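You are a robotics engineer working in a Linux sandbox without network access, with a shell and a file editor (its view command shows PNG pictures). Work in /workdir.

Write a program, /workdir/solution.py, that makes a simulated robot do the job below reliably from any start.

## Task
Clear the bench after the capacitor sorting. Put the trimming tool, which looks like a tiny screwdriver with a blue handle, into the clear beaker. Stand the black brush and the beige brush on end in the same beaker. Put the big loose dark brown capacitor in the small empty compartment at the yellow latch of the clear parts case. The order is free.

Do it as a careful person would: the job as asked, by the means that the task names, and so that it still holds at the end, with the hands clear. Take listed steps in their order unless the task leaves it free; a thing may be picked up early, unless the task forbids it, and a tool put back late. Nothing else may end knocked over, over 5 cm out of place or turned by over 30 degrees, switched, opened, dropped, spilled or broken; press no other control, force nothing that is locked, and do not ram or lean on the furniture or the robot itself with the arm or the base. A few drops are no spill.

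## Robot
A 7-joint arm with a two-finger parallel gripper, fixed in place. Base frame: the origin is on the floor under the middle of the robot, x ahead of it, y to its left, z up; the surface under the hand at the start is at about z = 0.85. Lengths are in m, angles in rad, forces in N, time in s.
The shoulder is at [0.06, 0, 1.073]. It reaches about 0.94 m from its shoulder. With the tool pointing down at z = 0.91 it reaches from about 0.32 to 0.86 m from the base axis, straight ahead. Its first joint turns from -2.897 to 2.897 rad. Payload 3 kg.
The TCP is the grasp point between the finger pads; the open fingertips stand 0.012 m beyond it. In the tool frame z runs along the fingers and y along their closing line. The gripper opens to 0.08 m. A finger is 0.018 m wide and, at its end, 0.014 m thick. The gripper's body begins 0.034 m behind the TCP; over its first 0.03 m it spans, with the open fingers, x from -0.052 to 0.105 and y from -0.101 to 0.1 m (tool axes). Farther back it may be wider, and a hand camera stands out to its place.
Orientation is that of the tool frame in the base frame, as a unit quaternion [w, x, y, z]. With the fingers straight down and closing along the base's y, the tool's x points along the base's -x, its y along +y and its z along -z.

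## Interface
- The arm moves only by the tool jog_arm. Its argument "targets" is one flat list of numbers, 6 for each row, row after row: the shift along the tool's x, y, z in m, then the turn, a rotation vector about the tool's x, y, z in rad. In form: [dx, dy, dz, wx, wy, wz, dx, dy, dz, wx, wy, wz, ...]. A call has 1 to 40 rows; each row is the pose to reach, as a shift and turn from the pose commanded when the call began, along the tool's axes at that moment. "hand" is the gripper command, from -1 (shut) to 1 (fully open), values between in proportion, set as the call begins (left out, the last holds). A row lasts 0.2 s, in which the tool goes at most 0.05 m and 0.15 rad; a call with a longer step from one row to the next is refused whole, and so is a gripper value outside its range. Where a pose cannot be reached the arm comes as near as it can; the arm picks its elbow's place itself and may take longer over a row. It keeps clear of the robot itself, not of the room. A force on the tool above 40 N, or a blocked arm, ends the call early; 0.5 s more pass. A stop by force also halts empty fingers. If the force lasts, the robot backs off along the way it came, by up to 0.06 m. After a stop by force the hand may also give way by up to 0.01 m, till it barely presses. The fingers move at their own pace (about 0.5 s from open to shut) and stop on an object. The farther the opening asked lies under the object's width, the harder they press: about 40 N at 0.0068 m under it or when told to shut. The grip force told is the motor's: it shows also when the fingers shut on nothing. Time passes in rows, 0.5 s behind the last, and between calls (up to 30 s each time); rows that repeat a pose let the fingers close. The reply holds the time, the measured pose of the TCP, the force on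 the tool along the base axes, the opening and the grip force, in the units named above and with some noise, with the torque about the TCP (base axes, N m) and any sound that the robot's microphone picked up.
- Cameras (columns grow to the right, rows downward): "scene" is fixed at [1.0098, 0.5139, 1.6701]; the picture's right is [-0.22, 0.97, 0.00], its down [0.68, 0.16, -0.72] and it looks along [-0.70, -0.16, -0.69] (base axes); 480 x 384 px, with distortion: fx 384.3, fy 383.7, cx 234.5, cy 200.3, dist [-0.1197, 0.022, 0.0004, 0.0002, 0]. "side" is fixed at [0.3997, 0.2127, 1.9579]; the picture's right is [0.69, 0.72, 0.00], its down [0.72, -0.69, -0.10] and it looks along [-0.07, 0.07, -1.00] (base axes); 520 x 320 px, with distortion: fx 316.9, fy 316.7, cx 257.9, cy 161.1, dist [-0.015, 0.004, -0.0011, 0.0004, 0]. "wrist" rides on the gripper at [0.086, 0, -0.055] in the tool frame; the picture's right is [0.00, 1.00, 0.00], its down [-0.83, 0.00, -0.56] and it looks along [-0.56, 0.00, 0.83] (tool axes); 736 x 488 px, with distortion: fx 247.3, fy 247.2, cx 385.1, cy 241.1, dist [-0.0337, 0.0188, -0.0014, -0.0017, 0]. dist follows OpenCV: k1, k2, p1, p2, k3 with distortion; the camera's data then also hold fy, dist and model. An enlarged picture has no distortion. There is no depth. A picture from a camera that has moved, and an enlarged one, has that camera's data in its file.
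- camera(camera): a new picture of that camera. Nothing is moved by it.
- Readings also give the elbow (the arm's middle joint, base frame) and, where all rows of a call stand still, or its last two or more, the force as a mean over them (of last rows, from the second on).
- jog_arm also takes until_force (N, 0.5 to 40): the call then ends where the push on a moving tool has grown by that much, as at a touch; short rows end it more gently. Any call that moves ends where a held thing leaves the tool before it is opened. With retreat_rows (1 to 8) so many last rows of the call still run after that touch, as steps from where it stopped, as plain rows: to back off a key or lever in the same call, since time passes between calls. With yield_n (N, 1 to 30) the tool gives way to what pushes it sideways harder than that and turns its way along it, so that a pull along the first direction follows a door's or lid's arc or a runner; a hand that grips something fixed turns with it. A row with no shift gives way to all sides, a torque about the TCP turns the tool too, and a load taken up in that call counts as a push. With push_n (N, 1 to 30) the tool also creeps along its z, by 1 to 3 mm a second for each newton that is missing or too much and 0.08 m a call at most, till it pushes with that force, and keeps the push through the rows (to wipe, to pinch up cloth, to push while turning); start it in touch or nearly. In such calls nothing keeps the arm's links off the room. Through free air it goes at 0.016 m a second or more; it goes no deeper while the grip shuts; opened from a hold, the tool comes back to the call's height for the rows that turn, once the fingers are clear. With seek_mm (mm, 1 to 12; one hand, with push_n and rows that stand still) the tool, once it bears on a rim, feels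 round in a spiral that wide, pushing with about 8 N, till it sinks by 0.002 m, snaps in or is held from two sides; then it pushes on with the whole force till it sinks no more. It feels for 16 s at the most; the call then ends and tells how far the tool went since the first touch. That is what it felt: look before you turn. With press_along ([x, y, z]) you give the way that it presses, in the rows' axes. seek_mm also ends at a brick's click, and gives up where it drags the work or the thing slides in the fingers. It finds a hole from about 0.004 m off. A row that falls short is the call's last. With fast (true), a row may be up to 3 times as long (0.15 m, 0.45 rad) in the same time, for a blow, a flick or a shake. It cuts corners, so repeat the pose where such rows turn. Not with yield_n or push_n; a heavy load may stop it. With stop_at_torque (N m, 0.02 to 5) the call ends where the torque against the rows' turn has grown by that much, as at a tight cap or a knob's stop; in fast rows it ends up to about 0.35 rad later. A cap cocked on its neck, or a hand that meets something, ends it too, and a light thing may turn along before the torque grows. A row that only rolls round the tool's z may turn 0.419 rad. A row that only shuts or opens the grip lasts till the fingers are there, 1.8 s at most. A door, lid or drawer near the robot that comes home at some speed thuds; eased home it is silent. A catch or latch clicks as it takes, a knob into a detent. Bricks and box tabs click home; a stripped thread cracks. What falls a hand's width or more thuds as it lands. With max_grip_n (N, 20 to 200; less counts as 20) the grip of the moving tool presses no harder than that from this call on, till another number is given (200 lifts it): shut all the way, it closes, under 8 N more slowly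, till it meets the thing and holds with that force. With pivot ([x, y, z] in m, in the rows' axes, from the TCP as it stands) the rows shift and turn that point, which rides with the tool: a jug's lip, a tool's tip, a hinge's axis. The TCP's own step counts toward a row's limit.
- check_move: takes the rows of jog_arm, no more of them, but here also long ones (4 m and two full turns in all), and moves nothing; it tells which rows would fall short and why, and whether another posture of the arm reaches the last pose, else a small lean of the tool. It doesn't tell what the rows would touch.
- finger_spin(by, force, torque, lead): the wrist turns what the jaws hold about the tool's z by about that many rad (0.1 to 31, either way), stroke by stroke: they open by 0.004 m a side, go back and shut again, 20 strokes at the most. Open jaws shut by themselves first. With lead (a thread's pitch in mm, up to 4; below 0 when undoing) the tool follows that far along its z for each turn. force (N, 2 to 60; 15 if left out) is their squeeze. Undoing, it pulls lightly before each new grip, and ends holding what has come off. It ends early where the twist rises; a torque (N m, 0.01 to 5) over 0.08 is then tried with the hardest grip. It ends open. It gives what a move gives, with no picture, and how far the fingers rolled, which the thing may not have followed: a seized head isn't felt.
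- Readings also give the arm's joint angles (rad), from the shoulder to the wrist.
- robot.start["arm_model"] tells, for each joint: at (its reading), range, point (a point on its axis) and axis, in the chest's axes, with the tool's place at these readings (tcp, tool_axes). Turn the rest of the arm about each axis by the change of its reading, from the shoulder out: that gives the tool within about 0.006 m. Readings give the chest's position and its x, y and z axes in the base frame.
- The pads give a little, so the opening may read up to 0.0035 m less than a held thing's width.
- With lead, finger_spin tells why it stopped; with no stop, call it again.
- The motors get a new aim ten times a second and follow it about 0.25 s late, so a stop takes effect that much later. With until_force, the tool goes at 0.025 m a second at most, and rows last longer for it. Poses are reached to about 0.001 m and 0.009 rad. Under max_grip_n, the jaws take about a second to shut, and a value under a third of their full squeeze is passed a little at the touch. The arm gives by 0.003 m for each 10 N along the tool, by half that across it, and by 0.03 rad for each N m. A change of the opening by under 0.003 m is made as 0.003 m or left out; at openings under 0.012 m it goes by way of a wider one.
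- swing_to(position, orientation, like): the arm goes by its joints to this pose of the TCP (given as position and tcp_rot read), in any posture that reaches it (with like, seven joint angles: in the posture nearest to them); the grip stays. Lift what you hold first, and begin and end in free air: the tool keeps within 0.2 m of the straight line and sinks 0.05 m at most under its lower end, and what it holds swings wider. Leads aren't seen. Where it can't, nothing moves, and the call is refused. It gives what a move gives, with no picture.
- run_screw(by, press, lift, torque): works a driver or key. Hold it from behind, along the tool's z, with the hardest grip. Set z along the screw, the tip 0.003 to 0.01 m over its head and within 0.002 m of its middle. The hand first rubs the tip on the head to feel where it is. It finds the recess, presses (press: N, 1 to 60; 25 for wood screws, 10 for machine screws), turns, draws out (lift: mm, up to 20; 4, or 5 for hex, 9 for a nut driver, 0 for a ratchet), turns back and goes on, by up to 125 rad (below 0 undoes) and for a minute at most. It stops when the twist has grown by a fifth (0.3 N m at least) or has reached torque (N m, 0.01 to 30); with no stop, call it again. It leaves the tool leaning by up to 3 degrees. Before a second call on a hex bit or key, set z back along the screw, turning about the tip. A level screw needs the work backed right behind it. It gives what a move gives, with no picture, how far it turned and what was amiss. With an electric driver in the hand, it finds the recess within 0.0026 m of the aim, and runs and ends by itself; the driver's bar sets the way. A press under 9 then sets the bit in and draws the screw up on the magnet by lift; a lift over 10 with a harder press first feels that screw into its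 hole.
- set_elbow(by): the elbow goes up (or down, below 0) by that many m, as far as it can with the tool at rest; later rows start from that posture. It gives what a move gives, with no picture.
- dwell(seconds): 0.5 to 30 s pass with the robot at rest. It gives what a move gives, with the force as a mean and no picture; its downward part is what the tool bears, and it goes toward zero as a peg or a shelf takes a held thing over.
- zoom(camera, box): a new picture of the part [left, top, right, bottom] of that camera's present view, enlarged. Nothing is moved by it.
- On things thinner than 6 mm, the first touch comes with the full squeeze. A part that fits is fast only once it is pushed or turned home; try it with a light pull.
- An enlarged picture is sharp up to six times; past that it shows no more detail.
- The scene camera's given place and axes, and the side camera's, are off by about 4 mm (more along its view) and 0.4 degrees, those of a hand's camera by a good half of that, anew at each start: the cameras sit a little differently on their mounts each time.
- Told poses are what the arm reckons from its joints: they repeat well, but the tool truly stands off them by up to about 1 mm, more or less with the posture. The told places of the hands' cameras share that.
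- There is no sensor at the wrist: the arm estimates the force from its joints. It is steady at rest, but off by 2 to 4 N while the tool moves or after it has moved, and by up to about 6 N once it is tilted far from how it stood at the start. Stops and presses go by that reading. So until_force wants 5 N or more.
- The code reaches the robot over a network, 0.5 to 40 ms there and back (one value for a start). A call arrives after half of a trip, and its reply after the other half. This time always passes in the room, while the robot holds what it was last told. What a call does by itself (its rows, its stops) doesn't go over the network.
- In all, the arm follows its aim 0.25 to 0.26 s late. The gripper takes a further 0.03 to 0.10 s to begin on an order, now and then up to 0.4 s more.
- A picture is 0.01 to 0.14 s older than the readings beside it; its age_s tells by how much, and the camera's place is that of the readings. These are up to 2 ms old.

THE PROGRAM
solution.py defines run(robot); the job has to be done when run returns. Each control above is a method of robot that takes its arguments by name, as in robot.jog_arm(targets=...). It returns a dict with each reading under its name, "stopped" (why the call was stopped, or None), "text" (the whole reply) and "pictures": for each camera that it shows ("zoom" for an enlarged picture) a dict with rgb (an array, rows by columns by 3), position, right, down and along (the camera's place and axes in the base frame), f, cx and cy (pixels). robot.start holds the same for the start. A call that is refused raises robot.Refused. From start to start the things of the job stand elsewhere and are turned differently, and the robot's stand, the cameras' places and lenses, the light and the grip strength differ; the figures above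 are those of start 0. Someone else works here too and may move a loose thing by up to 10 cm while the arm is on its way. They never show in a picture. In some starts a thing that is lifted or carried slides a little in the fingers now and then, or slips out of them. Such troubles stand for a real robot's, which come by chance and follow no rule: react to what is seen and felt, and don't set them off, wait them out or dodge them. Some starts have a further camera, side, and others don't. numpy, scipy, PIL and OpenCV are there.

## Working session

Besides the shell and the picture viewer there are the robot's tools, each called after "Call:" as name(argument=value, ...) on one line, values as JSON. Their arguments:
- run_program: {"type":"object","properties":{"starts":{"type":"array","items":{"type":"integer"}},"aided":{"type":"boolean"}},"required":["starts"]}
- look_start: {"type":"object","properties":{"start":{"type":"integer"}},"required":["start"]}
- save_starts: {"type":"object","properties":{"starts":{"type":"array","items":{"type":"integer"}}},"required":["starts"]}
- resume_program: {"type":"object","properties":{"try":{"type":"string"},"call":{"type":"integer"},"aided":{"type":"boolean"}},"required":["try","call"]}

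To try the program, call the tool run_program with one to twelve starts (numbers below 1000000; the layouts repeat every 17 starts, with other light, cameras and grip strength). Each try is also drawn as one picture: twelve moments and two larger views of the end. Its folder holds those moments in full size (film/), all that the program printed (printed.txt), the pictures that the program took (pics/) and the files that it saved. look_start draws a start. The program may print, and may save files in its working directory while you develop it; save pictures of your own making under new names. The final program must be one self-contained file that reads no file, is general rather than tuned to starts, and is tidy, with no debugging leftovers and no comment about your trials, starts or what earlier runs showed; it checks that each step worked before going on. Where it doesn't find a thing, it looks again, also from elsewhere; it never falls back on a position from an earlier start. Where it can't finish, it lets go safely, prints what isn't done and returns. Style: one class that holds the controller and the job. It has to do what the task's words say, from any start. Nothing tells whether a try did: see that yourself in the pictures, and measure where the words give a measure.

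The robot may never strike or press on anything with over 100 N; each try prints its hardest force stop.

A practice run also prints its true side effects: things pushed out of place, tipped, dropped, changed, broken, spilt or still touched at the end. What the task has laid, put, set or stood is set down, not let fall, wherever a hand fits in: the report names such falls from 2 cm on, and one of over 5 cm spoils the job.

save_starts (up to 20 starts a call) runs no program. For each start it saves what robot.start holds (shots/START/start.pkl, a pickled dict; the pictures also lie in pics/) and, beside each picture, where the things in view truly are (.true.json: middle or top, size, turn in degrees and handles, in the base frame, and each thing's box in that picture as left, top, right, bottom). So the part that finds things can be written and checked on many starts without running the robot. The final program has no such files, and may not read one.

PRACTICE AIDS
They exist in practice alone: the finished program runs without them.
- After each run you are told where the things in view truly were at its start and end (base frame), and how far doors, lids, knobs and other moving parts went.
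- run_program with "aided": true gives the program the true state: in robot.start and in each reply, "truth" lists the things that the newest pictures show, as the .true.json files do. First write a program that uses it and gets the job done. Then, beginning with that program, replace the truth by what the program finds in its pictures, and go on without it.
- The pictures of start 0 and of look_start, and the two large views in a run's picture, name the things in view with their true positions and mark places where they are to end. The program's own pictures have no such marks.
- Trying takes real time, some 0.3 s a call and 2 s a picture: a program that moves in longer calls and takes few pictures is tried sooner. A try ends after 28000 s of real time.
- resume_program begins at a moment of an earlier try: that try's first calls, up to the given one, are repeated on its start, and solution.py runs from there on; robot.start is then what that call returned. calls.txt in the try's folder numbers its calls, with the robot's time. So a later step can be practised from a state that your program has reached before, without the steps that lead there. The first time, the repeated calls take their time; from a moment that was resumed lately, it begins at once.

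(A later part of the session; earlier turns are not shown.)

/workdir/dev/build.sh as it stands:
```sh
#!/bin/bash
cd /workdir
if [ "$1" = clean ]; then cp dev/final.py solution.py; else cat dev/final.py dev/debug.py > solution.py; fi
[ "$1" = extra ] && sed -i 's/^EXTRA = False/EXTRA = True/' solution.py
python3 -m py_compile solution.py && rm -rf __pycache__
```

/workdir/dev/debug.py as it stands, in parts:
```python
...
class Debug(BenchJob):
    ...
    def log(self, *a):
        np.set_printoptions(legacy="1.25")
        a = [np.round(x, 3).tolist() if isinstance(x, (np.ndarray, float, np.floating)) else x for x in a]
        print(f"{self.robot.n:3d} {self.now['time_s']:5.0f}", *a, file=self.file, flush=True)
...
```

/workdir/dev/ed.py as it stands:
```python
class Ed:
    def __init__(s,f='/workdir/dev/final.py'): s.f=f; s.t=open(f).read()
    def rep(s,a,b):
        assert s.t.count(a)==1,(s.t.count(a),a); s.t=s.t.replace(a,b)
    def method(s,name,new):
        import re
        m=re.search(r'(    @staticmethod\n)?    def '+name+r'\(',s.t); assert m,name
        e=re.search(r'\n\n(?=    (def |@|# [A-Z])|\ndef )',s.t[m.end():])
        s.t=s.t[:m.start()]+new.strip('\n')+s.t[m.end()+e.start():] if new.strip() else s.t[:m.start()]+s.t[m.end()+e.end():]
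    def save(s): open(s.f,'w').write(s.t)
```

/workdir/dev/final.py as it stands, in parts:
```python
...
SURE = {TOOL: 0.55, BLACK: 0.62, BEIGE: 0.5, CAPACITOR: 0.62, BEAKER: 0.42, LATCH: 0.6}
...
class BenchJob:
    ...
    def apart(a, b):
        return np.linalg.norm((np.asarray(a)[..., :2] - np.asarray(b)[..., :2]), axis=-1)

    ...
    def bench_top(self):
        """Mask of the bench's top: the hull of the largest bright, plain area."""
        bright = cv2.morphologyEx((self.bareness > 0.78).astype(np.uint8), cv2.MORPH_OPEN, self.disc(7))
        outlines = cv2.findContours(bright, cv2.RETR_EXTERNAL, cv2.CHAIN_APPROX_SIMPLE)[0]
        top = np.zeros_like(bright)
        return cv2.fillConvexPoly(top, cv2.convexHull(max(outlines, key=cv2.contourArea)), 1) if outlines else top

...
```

Call:
run_program(starts=[28,29,32,33], aided=true)

```text
start 28: the program ran to its end; ended at 235 s after 144 calls; force stops 0; side effects: none; picture: runs/008_start28/film.png
truly, at the start (base frame, m): trimming tool middle [0.044, 0.505, 0.854], turned 172.0 degrees; lab beaker middle [0.346, 0.305, 0.897], turned -96.0 degrees; board brush middle [0.256, 0.447, 0.855], turned -89.0 degrees; flux brush middle [0.448, 0.17, 0.855], turned 41.0 degrees; 4700 microfarad radial capacitor middle [0.11, 0.619, 0.859], turned -102.0 degrees; empty latch compartment top [0.409, 0.677, 0.852], turned -60.0 degrees; stock sheet middle [0.622, 0.367, 0.85], its own corners [[0.441, 0.381, 0.851], [0.67, 0.192, 0.85], [0.803, 0.354, 0.851], [0.574, 0.543, 0.85]], 100% lying open
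truly, at the end (base frame, m): trimming tool middle [0.353, 0.303, 0.884], turned -80.0 degrees; lab beaker middle [0.346, 0.305, 0.897], turned -96.0 degrees; board brush middle [0.353, 0.306, 0.914], turned 19.0 degrees; flux brush middle [0.329, 0.298, 0.917], turned 133.0 degrees; 4700 microfarad radial capacitor middle [0.41, 0.68, 0.861], turned -58.0 degrees; empty latch compartment top [0.409, 0.677, 0.852], turned -60.0 degrees; case latch middle [0.369, 0.654, 0.907], slid to 0.0 (shut 0.012, open 0.0); 22 microfarad axial capacitor middle [0.35, 0.727, 0.874], turned -42.0 degrees; 47 microfarad 25 volt radial capacitor middle [0.364, 0.704, 0.864], turned -47.0 degrees; 470 microfarad 25 volt radial capacitor middle [0.353, 0.723, 0.866], turned -131.0 degrees; bead capacitor middle [0.377, 0.71, 0.864], turned -12.0 degrees; film capacitor middle [0.318, 0.646, 0.861], turned 168.0 degrees; 22 microfarad radial capacitor middle [0.384, 0.727, 0.869], turned 12.0 degrees; film capacitor middle [0.342, 0.67, 0.854], turned 131.0 degrees; film capacitor middle [0.349, 0.627, 0.861], turned -135.0 degrees; 22 microfarad radial capacitor middle [0.362, 0.73, 0.866], turned -57.0 degrees
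truly, parts that move: alcohol pump dish slides from 0 (shut) to 7 (open) mm: -0 at the start, -0 to -0 on the way, -0 at the end; fan switch slides from 0 (shut) to 14 (open) mm: 0 at the start, 0 to 0 on the way, 0 at the end; case latch slides from 12 (shut) to 0 (open) mm: 0 at the start, 0 to 0 on the way, 0 at the end
The bench is cleared.

start 29: the program ran to its end; ended at 183 s after 113 calls; force stops 0; side effects: none; picture: runs/008_start29/film.png
truly, at the start (base frame, m): trimming tool middle [0.317, 0.45, 0.854], turned -171.0 degrees; lab beaker middle [0.428, 0.294, 0.897], turned 155.0 degrees; board brush middle [0.097, 0.484, 0.855], turned -160.0 degrees; flux brush middle [0.491, 0.124, 0.855], turned 178.0 degrees; 4700 microfarad radial capacitor middle [0.174, 0.57, 0.859], turned -50.0 degrees; empty latch compartment top [0.48, 0.678, 0.852], turned -60.0 degrees
truly, at the end (base frame, m): trimming tool middle [0.428, 0.313, 0.894], turned -122.0 degrees; lab beaker middle [0.428, 0.294, 0.897], turned 155.0 degrees; board brush middle [0.419, 0.307, 0.918], turned 104.0 degrees; flux brush middle [0.425, 0.295, 0.919], turned 160.0 degrees; 4700 microfarad radial capacitor middle [0.479, 0.682, 0.861], turned -59.0 degrees; empty latch compartment top [0.48, 0.678, 0.852], turned -60.0 degrees; case latch middle [0.44, 0.654, 0.907], slid to 0.0 (shut 0.012, open 0.0); film capacitor middle [0.389, 0.646, 0.861], turned 168.0 degrees; 22 microfarad axial capacitor middle [0.421, 0.727, 0.874], turned -42.0 degrees; film capacitor middle [0.419, 0.627, 0.861], turned -135.0 degrees; 47 microfarad 25 volt radial capacitor middle [0.434, 0.704, 0.864], turned -47.0 degrees; film capacitor middle [0.413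, 0.67, 0.854], turned 131.0 degrees; film capacitor middle [0.402, 0.656, 0.854], turned -47.0 degrees; film capacitor middle [0.399, 0.619, 0.861], turned -64.0 degrees; 470 microfarad 25 volt radial capacitor middle [0.423, 0.723, 0.866], turned -131.0 degrees; bead capacitor middle [0.447, 0.71, 0.864], turned -12.0 degrees
truly, parts that move: case latch slides from 12 (shut) to 0 (open) mm: 0 at the start, 0 to 0 on the way, 0 at the end; alcohol pump dish slides from 0 (shut) to 7 (open) mm: -0 at the start, -0 to -0 on the way, -0 at the end
The bench is cleared.

start 32: the program ran to its end; ended at 225 s after 129 calls; force stops 0; side effects: none; picture: runs/008_start32/film.png
truly, at the start (base frame, m): trimming tool middle [0.288, 0.463, 0.854], turned 65.0 degrees; lab beaker middle [0.483, 0.101, 0.897], turned 96.0 degrees; board brush middle [0.122, 0.461, 0.855], turned -144.0 degrees; flux brush middle [0.579, 0.092, 0.855], turned -130.0 degrees; 4700 microfarad radial capacitor middle [0.218, 0.626, 0.859], turned 97.0 degrees; empty latch compartment top [0.48, 0.678, 0.852], turned -60.0 degrees; 680 microfarad radial capacitor middle [0.43, 0.485, 0.856], turned 166.0 degrees; 680 microfarad radial capacitor middle [0.418, 0.503, 0.856], turned -50.0 degrees; 680 microfarad radial capacitor middle [0.43, 0.505, 0.858], turned 143.0 degrees; 680 microfarad radial capacitor middle [0.459, 0.492, 0.859], turned 139.0 degrees; 680 microfarad radial capacitor middle [0.423, 0.52, 0.856], turned -37.0 degrees; 680 microfarad radial capacitor middle [0.443, 0.513, 0.856], turned 142.0 degrees; 680 microfarad radial capacitor middle [0.466, 0.502, 0.86], turned 141.0 degrees
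truly, at the end (base frame, m): trimming tool middle [0.481, 0.117, 0.893], turned -90.0 degrees; lab beaker middle [0.483, 0.101, 0.897], turned 96.0 degrees; board brush middle [0.493, 0.109, 0.915], turned 80.0 degrees; flux brush middle [0.481, 0.113, 0.918], turned 69.0 degrees; 4700 microfarad radial capacitor middle [0.474, 0.68, 0.861], turned 118.0 degrees; empty latch compartment top [0.48, 0.678, 0.852], turned -60.0 degrees; case latch middle [0.44, 0.654, 0.907], slid to 0.0 (shut 0.012, open 0.0); film capacitor middle [0.389, 0.646, 0.861], turned 168.0 degrees; 22 microfarad axial capacitor middle [0.421, 0.727, 0.874], turned -42.0 degrees; film capacitor middle [0.419, 0.627, 0.861], turned -135.0 degrees; 47 microfarad 25 volt radial capacitor middle [0.434, 0.704, 0.864], turned -47.0 degrees; film capacitor middle [0.413, 0.67, 0.854], turned 131.0 degrees; film capacitor middle [0.402, 0.656, 0.854], turned -47.0 degrees; 470 microfarad 25 volt radial capacitor middle [0.423, 0.723, 0.866], turned -131.0 degrees; film capacitor middle [0.399, 0.619, 0.861], turned -64.0 degrees; bead capacitor middle [0.447, 0.71, 0.864], turned -12.0 degrees
truly, parts that move: case latch slides from 12 (shut) to 0 (open) mm: 0 at the start, 0 to 0 on the way, 0 at the end; alcohol pump dish slides from 0 (shut) to 7 (open) mm: -0 at the start, -0 to -0 on the way, -0 at the end; fan switch slides from 0 (shut) to 14 (open) mm: 0 at the start, 0 to 0 on the way, 0 at the end; fan rotor turns from 0 (shut) to 360 (open) degrees: -0 at the start, -0 to -0 on the way, -0 at the end
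The bench is cleared.

start 33: the program ran to its end; ended at 192 s after 112 calls; force stops 0; side effects: none; picture: runs/008_start33/film.png
truly, at the start (base frame, m): trimming tool middle [-0.012, 0.501, 0.854], turned 157.0 degrees; lab beaker middle [0.522, 0.198, 0.897], turned 62.0 degrees; board brush middle [0.171, 0.443, 0.855], turned -168.0 degrees; flux brush middle [0.216, 0.306, 0.855], turned 159.0 degrees; 4700 microfarad radial capacitor middle [0.09, 0.589, 0.859], turned -82.0 degrees; empty latch compartment top [0.409, 0.678, 0.852], turned -60.0 degrees; 680 microfarad radial capacitor middle [0.359, 0.485, 0.856], turned 166.0 degrees; 680 microfarad radial capacitor middle [0.388, 0.492, 0.859], turned 139.0 degrees; 680 microfarad radial capacitor middle [0.359, 0.505, 0.858], turned 143.0 degrees; 680 microfarad radial capacitor middle [0.395, 0.502, 0.86], turned 141.0 degrees; 680 microfarad radial capacitor middle [0.347, 0.503, 0.856], turned -50.0 degrees; 680 microfarad radial capacitor middle [0.372, 0.513, 0.856], turned 142.0 degrees; 680 microfarad radial capacitor middle [0.424, 0.48, 0.856], turned -105.0 degrees; 680 microfarad radial capacitor middle [0.39, 0.516, 0.86], turned 173.0 degrees; 680 microfarad radial capacitor middle [0.352, 0.52, 0.856], turned -37.0 degrees; 680 microfarad radial capacitor middle [0.416, 0.495, 0.856], turned -97.0 degrees
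truly, at the end (base frame, m): trimming tool middle [0.52, 0.216, 0.894], turned -82.0 degrees; lab beaker middle [0.522, 0.198, 0.897], turned 62.0 degrees; board brush middle [0.527, 0.206, 0.914], turned 52.0 degrees; flux brush middle [0.542, 0.204, 0.919], turned 63.0 degrees; 4700 microfarad radial capacitor middle [0.408, 0.681, 0.861], turned -59.0 degrees; empty latch compartment top [0.409, 0.678, 0.852], turned -60.0 degrees; case latch middle [0.369, 0.654, 0.907], slid to 0.0 (shut 0.012, open 0.0); 22 microfarad axial capacitor middle [0.35, 0.727, 0.874], turned -42.0 degrees; 47 microfarad 25 volt radial capacitor middle [0.364, 0.704, 0.864], turned -47.0 degrees; 470 microfarad 25 volt radial capacitor middle [0.352, 0.723, 0.866], turned -131.0 degrees; bead capacitor middle [0.377, 0.71, 0.864], turned -12.0 degrees; film capacitor middle [0.318, 0.646, 0.861], turned 168.0 degrees; 22 microfarad radial capacitor middle [0.384, 0.727, 0.869], turned 12.0 degrees; film capacitor middle [0.342, 0.67, 0.854], turned 131.0 degrees; film capacitor middle [0.348, 0.627, 0.861], turned -135.0 degrees; 22 microfarad radial capacitor middle [0.362, 0.73, 0.866], turned -57.0 degrees
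truly, parts that move: alcohol pump dish slides from 0 (shut) to 7 (open) mm: -0 at the start, -0 to -0 on the way, -0 at the end; fan switch slides from 0 (shut) to 14 (open) mm: 0 at the start, 0 to 0 on the way, 0 at the end; case latch slides from 12 (shut) to 0 (open) mm: 0 at the start, 0 to 0 on the way, 0 at the end
The bench is cleared.
```

```bash
cd /workdir && cat > dev/sum.sh <<'E'
#!/bin/bash
cd /workdir
for d in runs/$1*; do echo "== $d $(tail -1 $d/printed.txt | cut -c1-80)"; grep -E "TROUBLE|SLID|LAY|NOSPOT [^b]|NOSPOT b[el][ia][gc]|NOCONFIRM|STOP.*(limit|left|block)|SOUND|moved [0-9][0-9]|Traceback|short [0-9][0-9]|short [4-9]" $d/log.txt | cut -c1-${2:-200}; done
E
chmod +x dev/sum.sh; dev/sum.sh 008; grep -h -E "gauge|case|standing|absent" runs/008*/log.txt | cut -c10-100 | sort -s -k1,2 | awk '{printf "%s;", $0} END {print ""}' | fold -w 4000; grep -h " grip" runs/008_start33/log.txt; sed -n 20,26p runs/008_start33/calls.txt
```

```text
== runs/008_start28 The bench is cleared.
 28    52 SLID
 54    88 LAY DOWN
115   189  NOSPOT capacitor [] around [0.273, 0.152, 0.859] true ([0.11, 0.619, 0.859], 0)
125   207  spot capacitor 0.9 err [0.0, 0.7] moved 498
== runs/008_start29 The bench is cleared.
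== runs/008_start32 The bench is cleared.
 75   132 LAY DOWN
== runs/008_start33 The bench is cleared.
  absent beige brush -0.2;  absent beige brush -0.0;  absent beige brush -0.25;  absent beige brush -0.01;  absent beige brush -0.23;  absent beige brush -0.02;  absent beige brush -0.24;  absent beige brush 0.0;  absent black brush -0.11;  absent black brush -0.07;  absent black brush -0.1;  absent black brush -0.12;  case 0.054999999701976776 true [-7.0, 1.0, 9.0];  case 0.05700000002980232 true [-2.0, 3.0, 9.0];  case 0.07100000232458115 true [0.0, 1.0, 9.0];  case 0.07199999690055847 true [-2.0, 4.0, 9.0];  gauge 0.8 [[-1.6, 1.5], [2.2, -3.4]];  gauge 0.82 [[-1.7, -0.6], [-5.1, 6.3]];  gauge 0.84 [[-1.8, 4.1], [3.8, -2.1]];  gauge 0.84 [[-3.6, 4.0], [4.0, -4.3]];  gauge 0.84 [[-1.2, 0.4], [0.1, -1.1]];  gauge 0.85 [[0.1, -0.4], [0.3, -0.7]];  gauge 0.85 [[-2.5, 3.8], [3.9, -3.3]];  gauge 0.85 [[-1.7, 1.0], [-2.7, 2.6]];  gauge 0.85 [[-1.5, 0.1], [2.3, -4.7]];  gauge 0.86 [[-2.5, 3.9], [3.1, -2.3]];  gauge 0.87 [[-1.6, -0.3], [-0.0, -2.1]];  gauge 0.89 [[-0.5, -0.4], [-1.5, 0.8]];  gauge 0.9 [[-1.2, 4.6], [5.4, -2.7]];  standing beige brush 0.69 err [1.0, -0.0, -1.0] lean 22 true tilt 73;  standing beige brush 0.62 err [1.0, 0.0, -1.0] lean 16 true tilt 73;  standing beige brush 0.67 err [-1.0, -2.0, -0.0] lean 18 true tilt 70;  standing beige brush 0.6 err [-1.0, -0.0, -0.0] lean 15 true tilt 74;  standing black brush 0.71 err [-2.0, -1.0, -1.0] lean 28 true tilt 60;  standing black brush 0.45 err [-1.0, 0.0, -1.0] lean 28 true tilt 60;  standing black brush 0.73 err [1.0, 1.0, -1.0] lean 19 true tilt 71;  standing black brush 0.39 err [-0.0, 0.0, -1.0] lean 20 true tilt 72;  standing black brush 0.66 err [0.0, -2.0, -1.0] lean 25 true tilt 87;  standing black brush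 0.58 err [0.0, -2.0, -1.0] lean 26 true tilt 87;  standing black brush 0.74 err [-1.0, -0.0, -1.0] lean 29 true tilt 60;  standing black brush 0.69 err [-1.0, -0.0, -1.0] lean 29 true tilt 60;  standing trimming tool 0.45 err [3.0, 0.0, 1.0] lean 43 true tilt 105;  standing trimming tool 0.37 err [-0.0, 1.0, 4.0] lean 36 true tilt 106;  standing trimming tool 0.27 err [0.0, -1.0, 0.0] lean 44 true tilt 106;  standing trimming tool 0.5 err [1.0, 2.0, 2.0] lean 4 true tilt 79;  standing trimming tool 0.43 err [2.0, 6.0, 2.0] lean 4 true tilt 77;  standing trimming tool 0.35 err [-8.0, 7.0, -0.0] lean 18 true tilt 77;  standing trimming tool 0.58 err [0.0, 2.0, 2.0] lean 6 true tilt 74;  standing trimming tool 0.43 err [1.0, 4.0, 3.0] lean 5 true tilt 73;  standing trimming tool 0.12 err [-3.0, 11.0, 2.0] lean 9 true tilt 73;  standing trimming tool 0.61 err [-1.0, 4.0, 2.0] lean 5 true tilt 77;  standing trimming tool 0.43 err [-0.0, 10.0, 2.0] lean 4 true tilt 77;  standing trimming tool 0.43 err [-0.0, 10.0, 2.0] lean 4 true tilt 77;
 23    48  grip 0.012 43.7 [2.0, -0.1, 2.6]
 31    64  grip 0.019 0.1 [0.2, -1.5, 1.0]
 48    91  grip 0.009 44.3 [-2.0, -2.0, -0.6]
 57   109  grip 0.016 0.1 [-1.4, -0.3, 0.0]
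 74   133  grip 0.009 43.7 [-0.2, -1.5, -1.9]
 83   150  grip 0.016 0.0 [-0.9, -0.2, -1.7]
100   175  grip 0.017 43.9 [0.8, 1.8, 0.5]
108   186  grip 0.022 0.2 [-0.3, 0.6, 0.5]
20 42.6 s jog_arm
21 45.1 s jog_arm
22 46.9 s jog_arm
23 48.2 s jog_arm
24 49.5 s jog_arm
25 50.3 s check_move
26 51.0 s jog_arm
```

View /workdir/runs/008_start28/film.png

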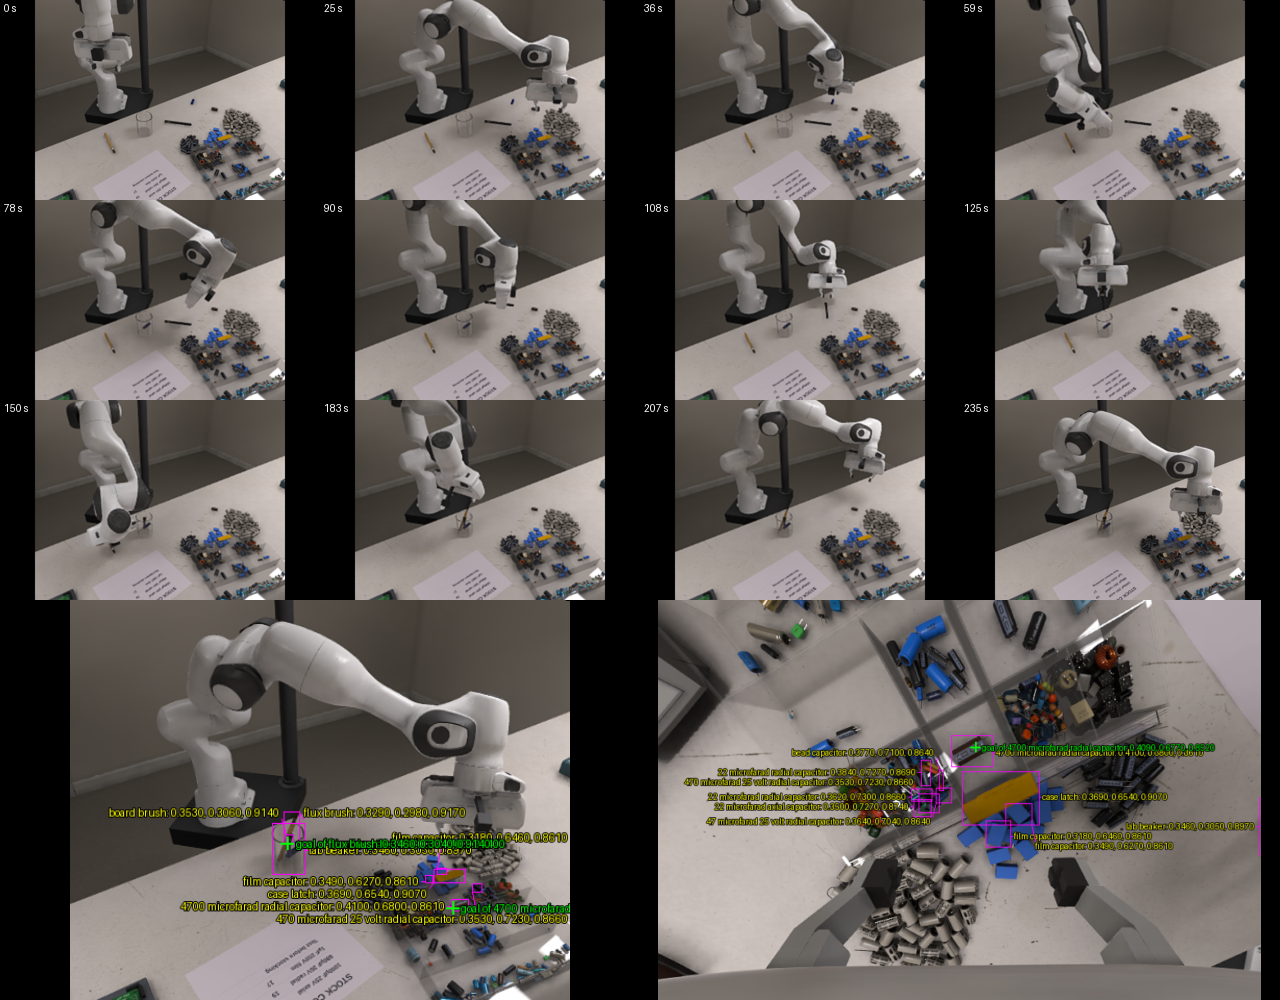

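```bash
cd /workdir && cat > /tmp/e.py <<'E'
import sys; sys.path.insert(0,'dev')
from ed import Ed
e=Ed()
e.rep("""(shape["tip"], min(shape["tip_radius"] / 2, 0.003), 0.0025)]""","""(shape["tip"], *np.minimum(shape["tip_radius"] * np.array([0.5, 1]), [0.003, 0.004]))]""")
e.rep("""        for name, poses in leads.items():
            leads[name] = []
            for pose in sorted(poses, key=lambda pose: -pose["fit"]):
                if pose["fit"] > 0.6 * SURE[name] and all(self.apart(pose["centre"], other["centre"]) > 0.04 for other in leads[name]):
                    leads[name].append(pose)
""","""        top = self.bench_cells[self.bench_top() > 0]
        for name, poses in leads.items():
            leads[name] = []
            for pose in sorted(poses, key=lambda pose: -pose["fit"]):
                distinct = all(self.apart(pose["centre"], other["centre"]) > 0.04 for other in leads[name])
                if pose["fit"] > 0.6 * SURE[name] and distinct and (self.apart(top, pose["centre"]) < 0.01).any():
                    leads[name].append(pose)
""")
e.save()
E
python3 /tmp/e.py && dev/build.sh
```

```text
(no output)
```

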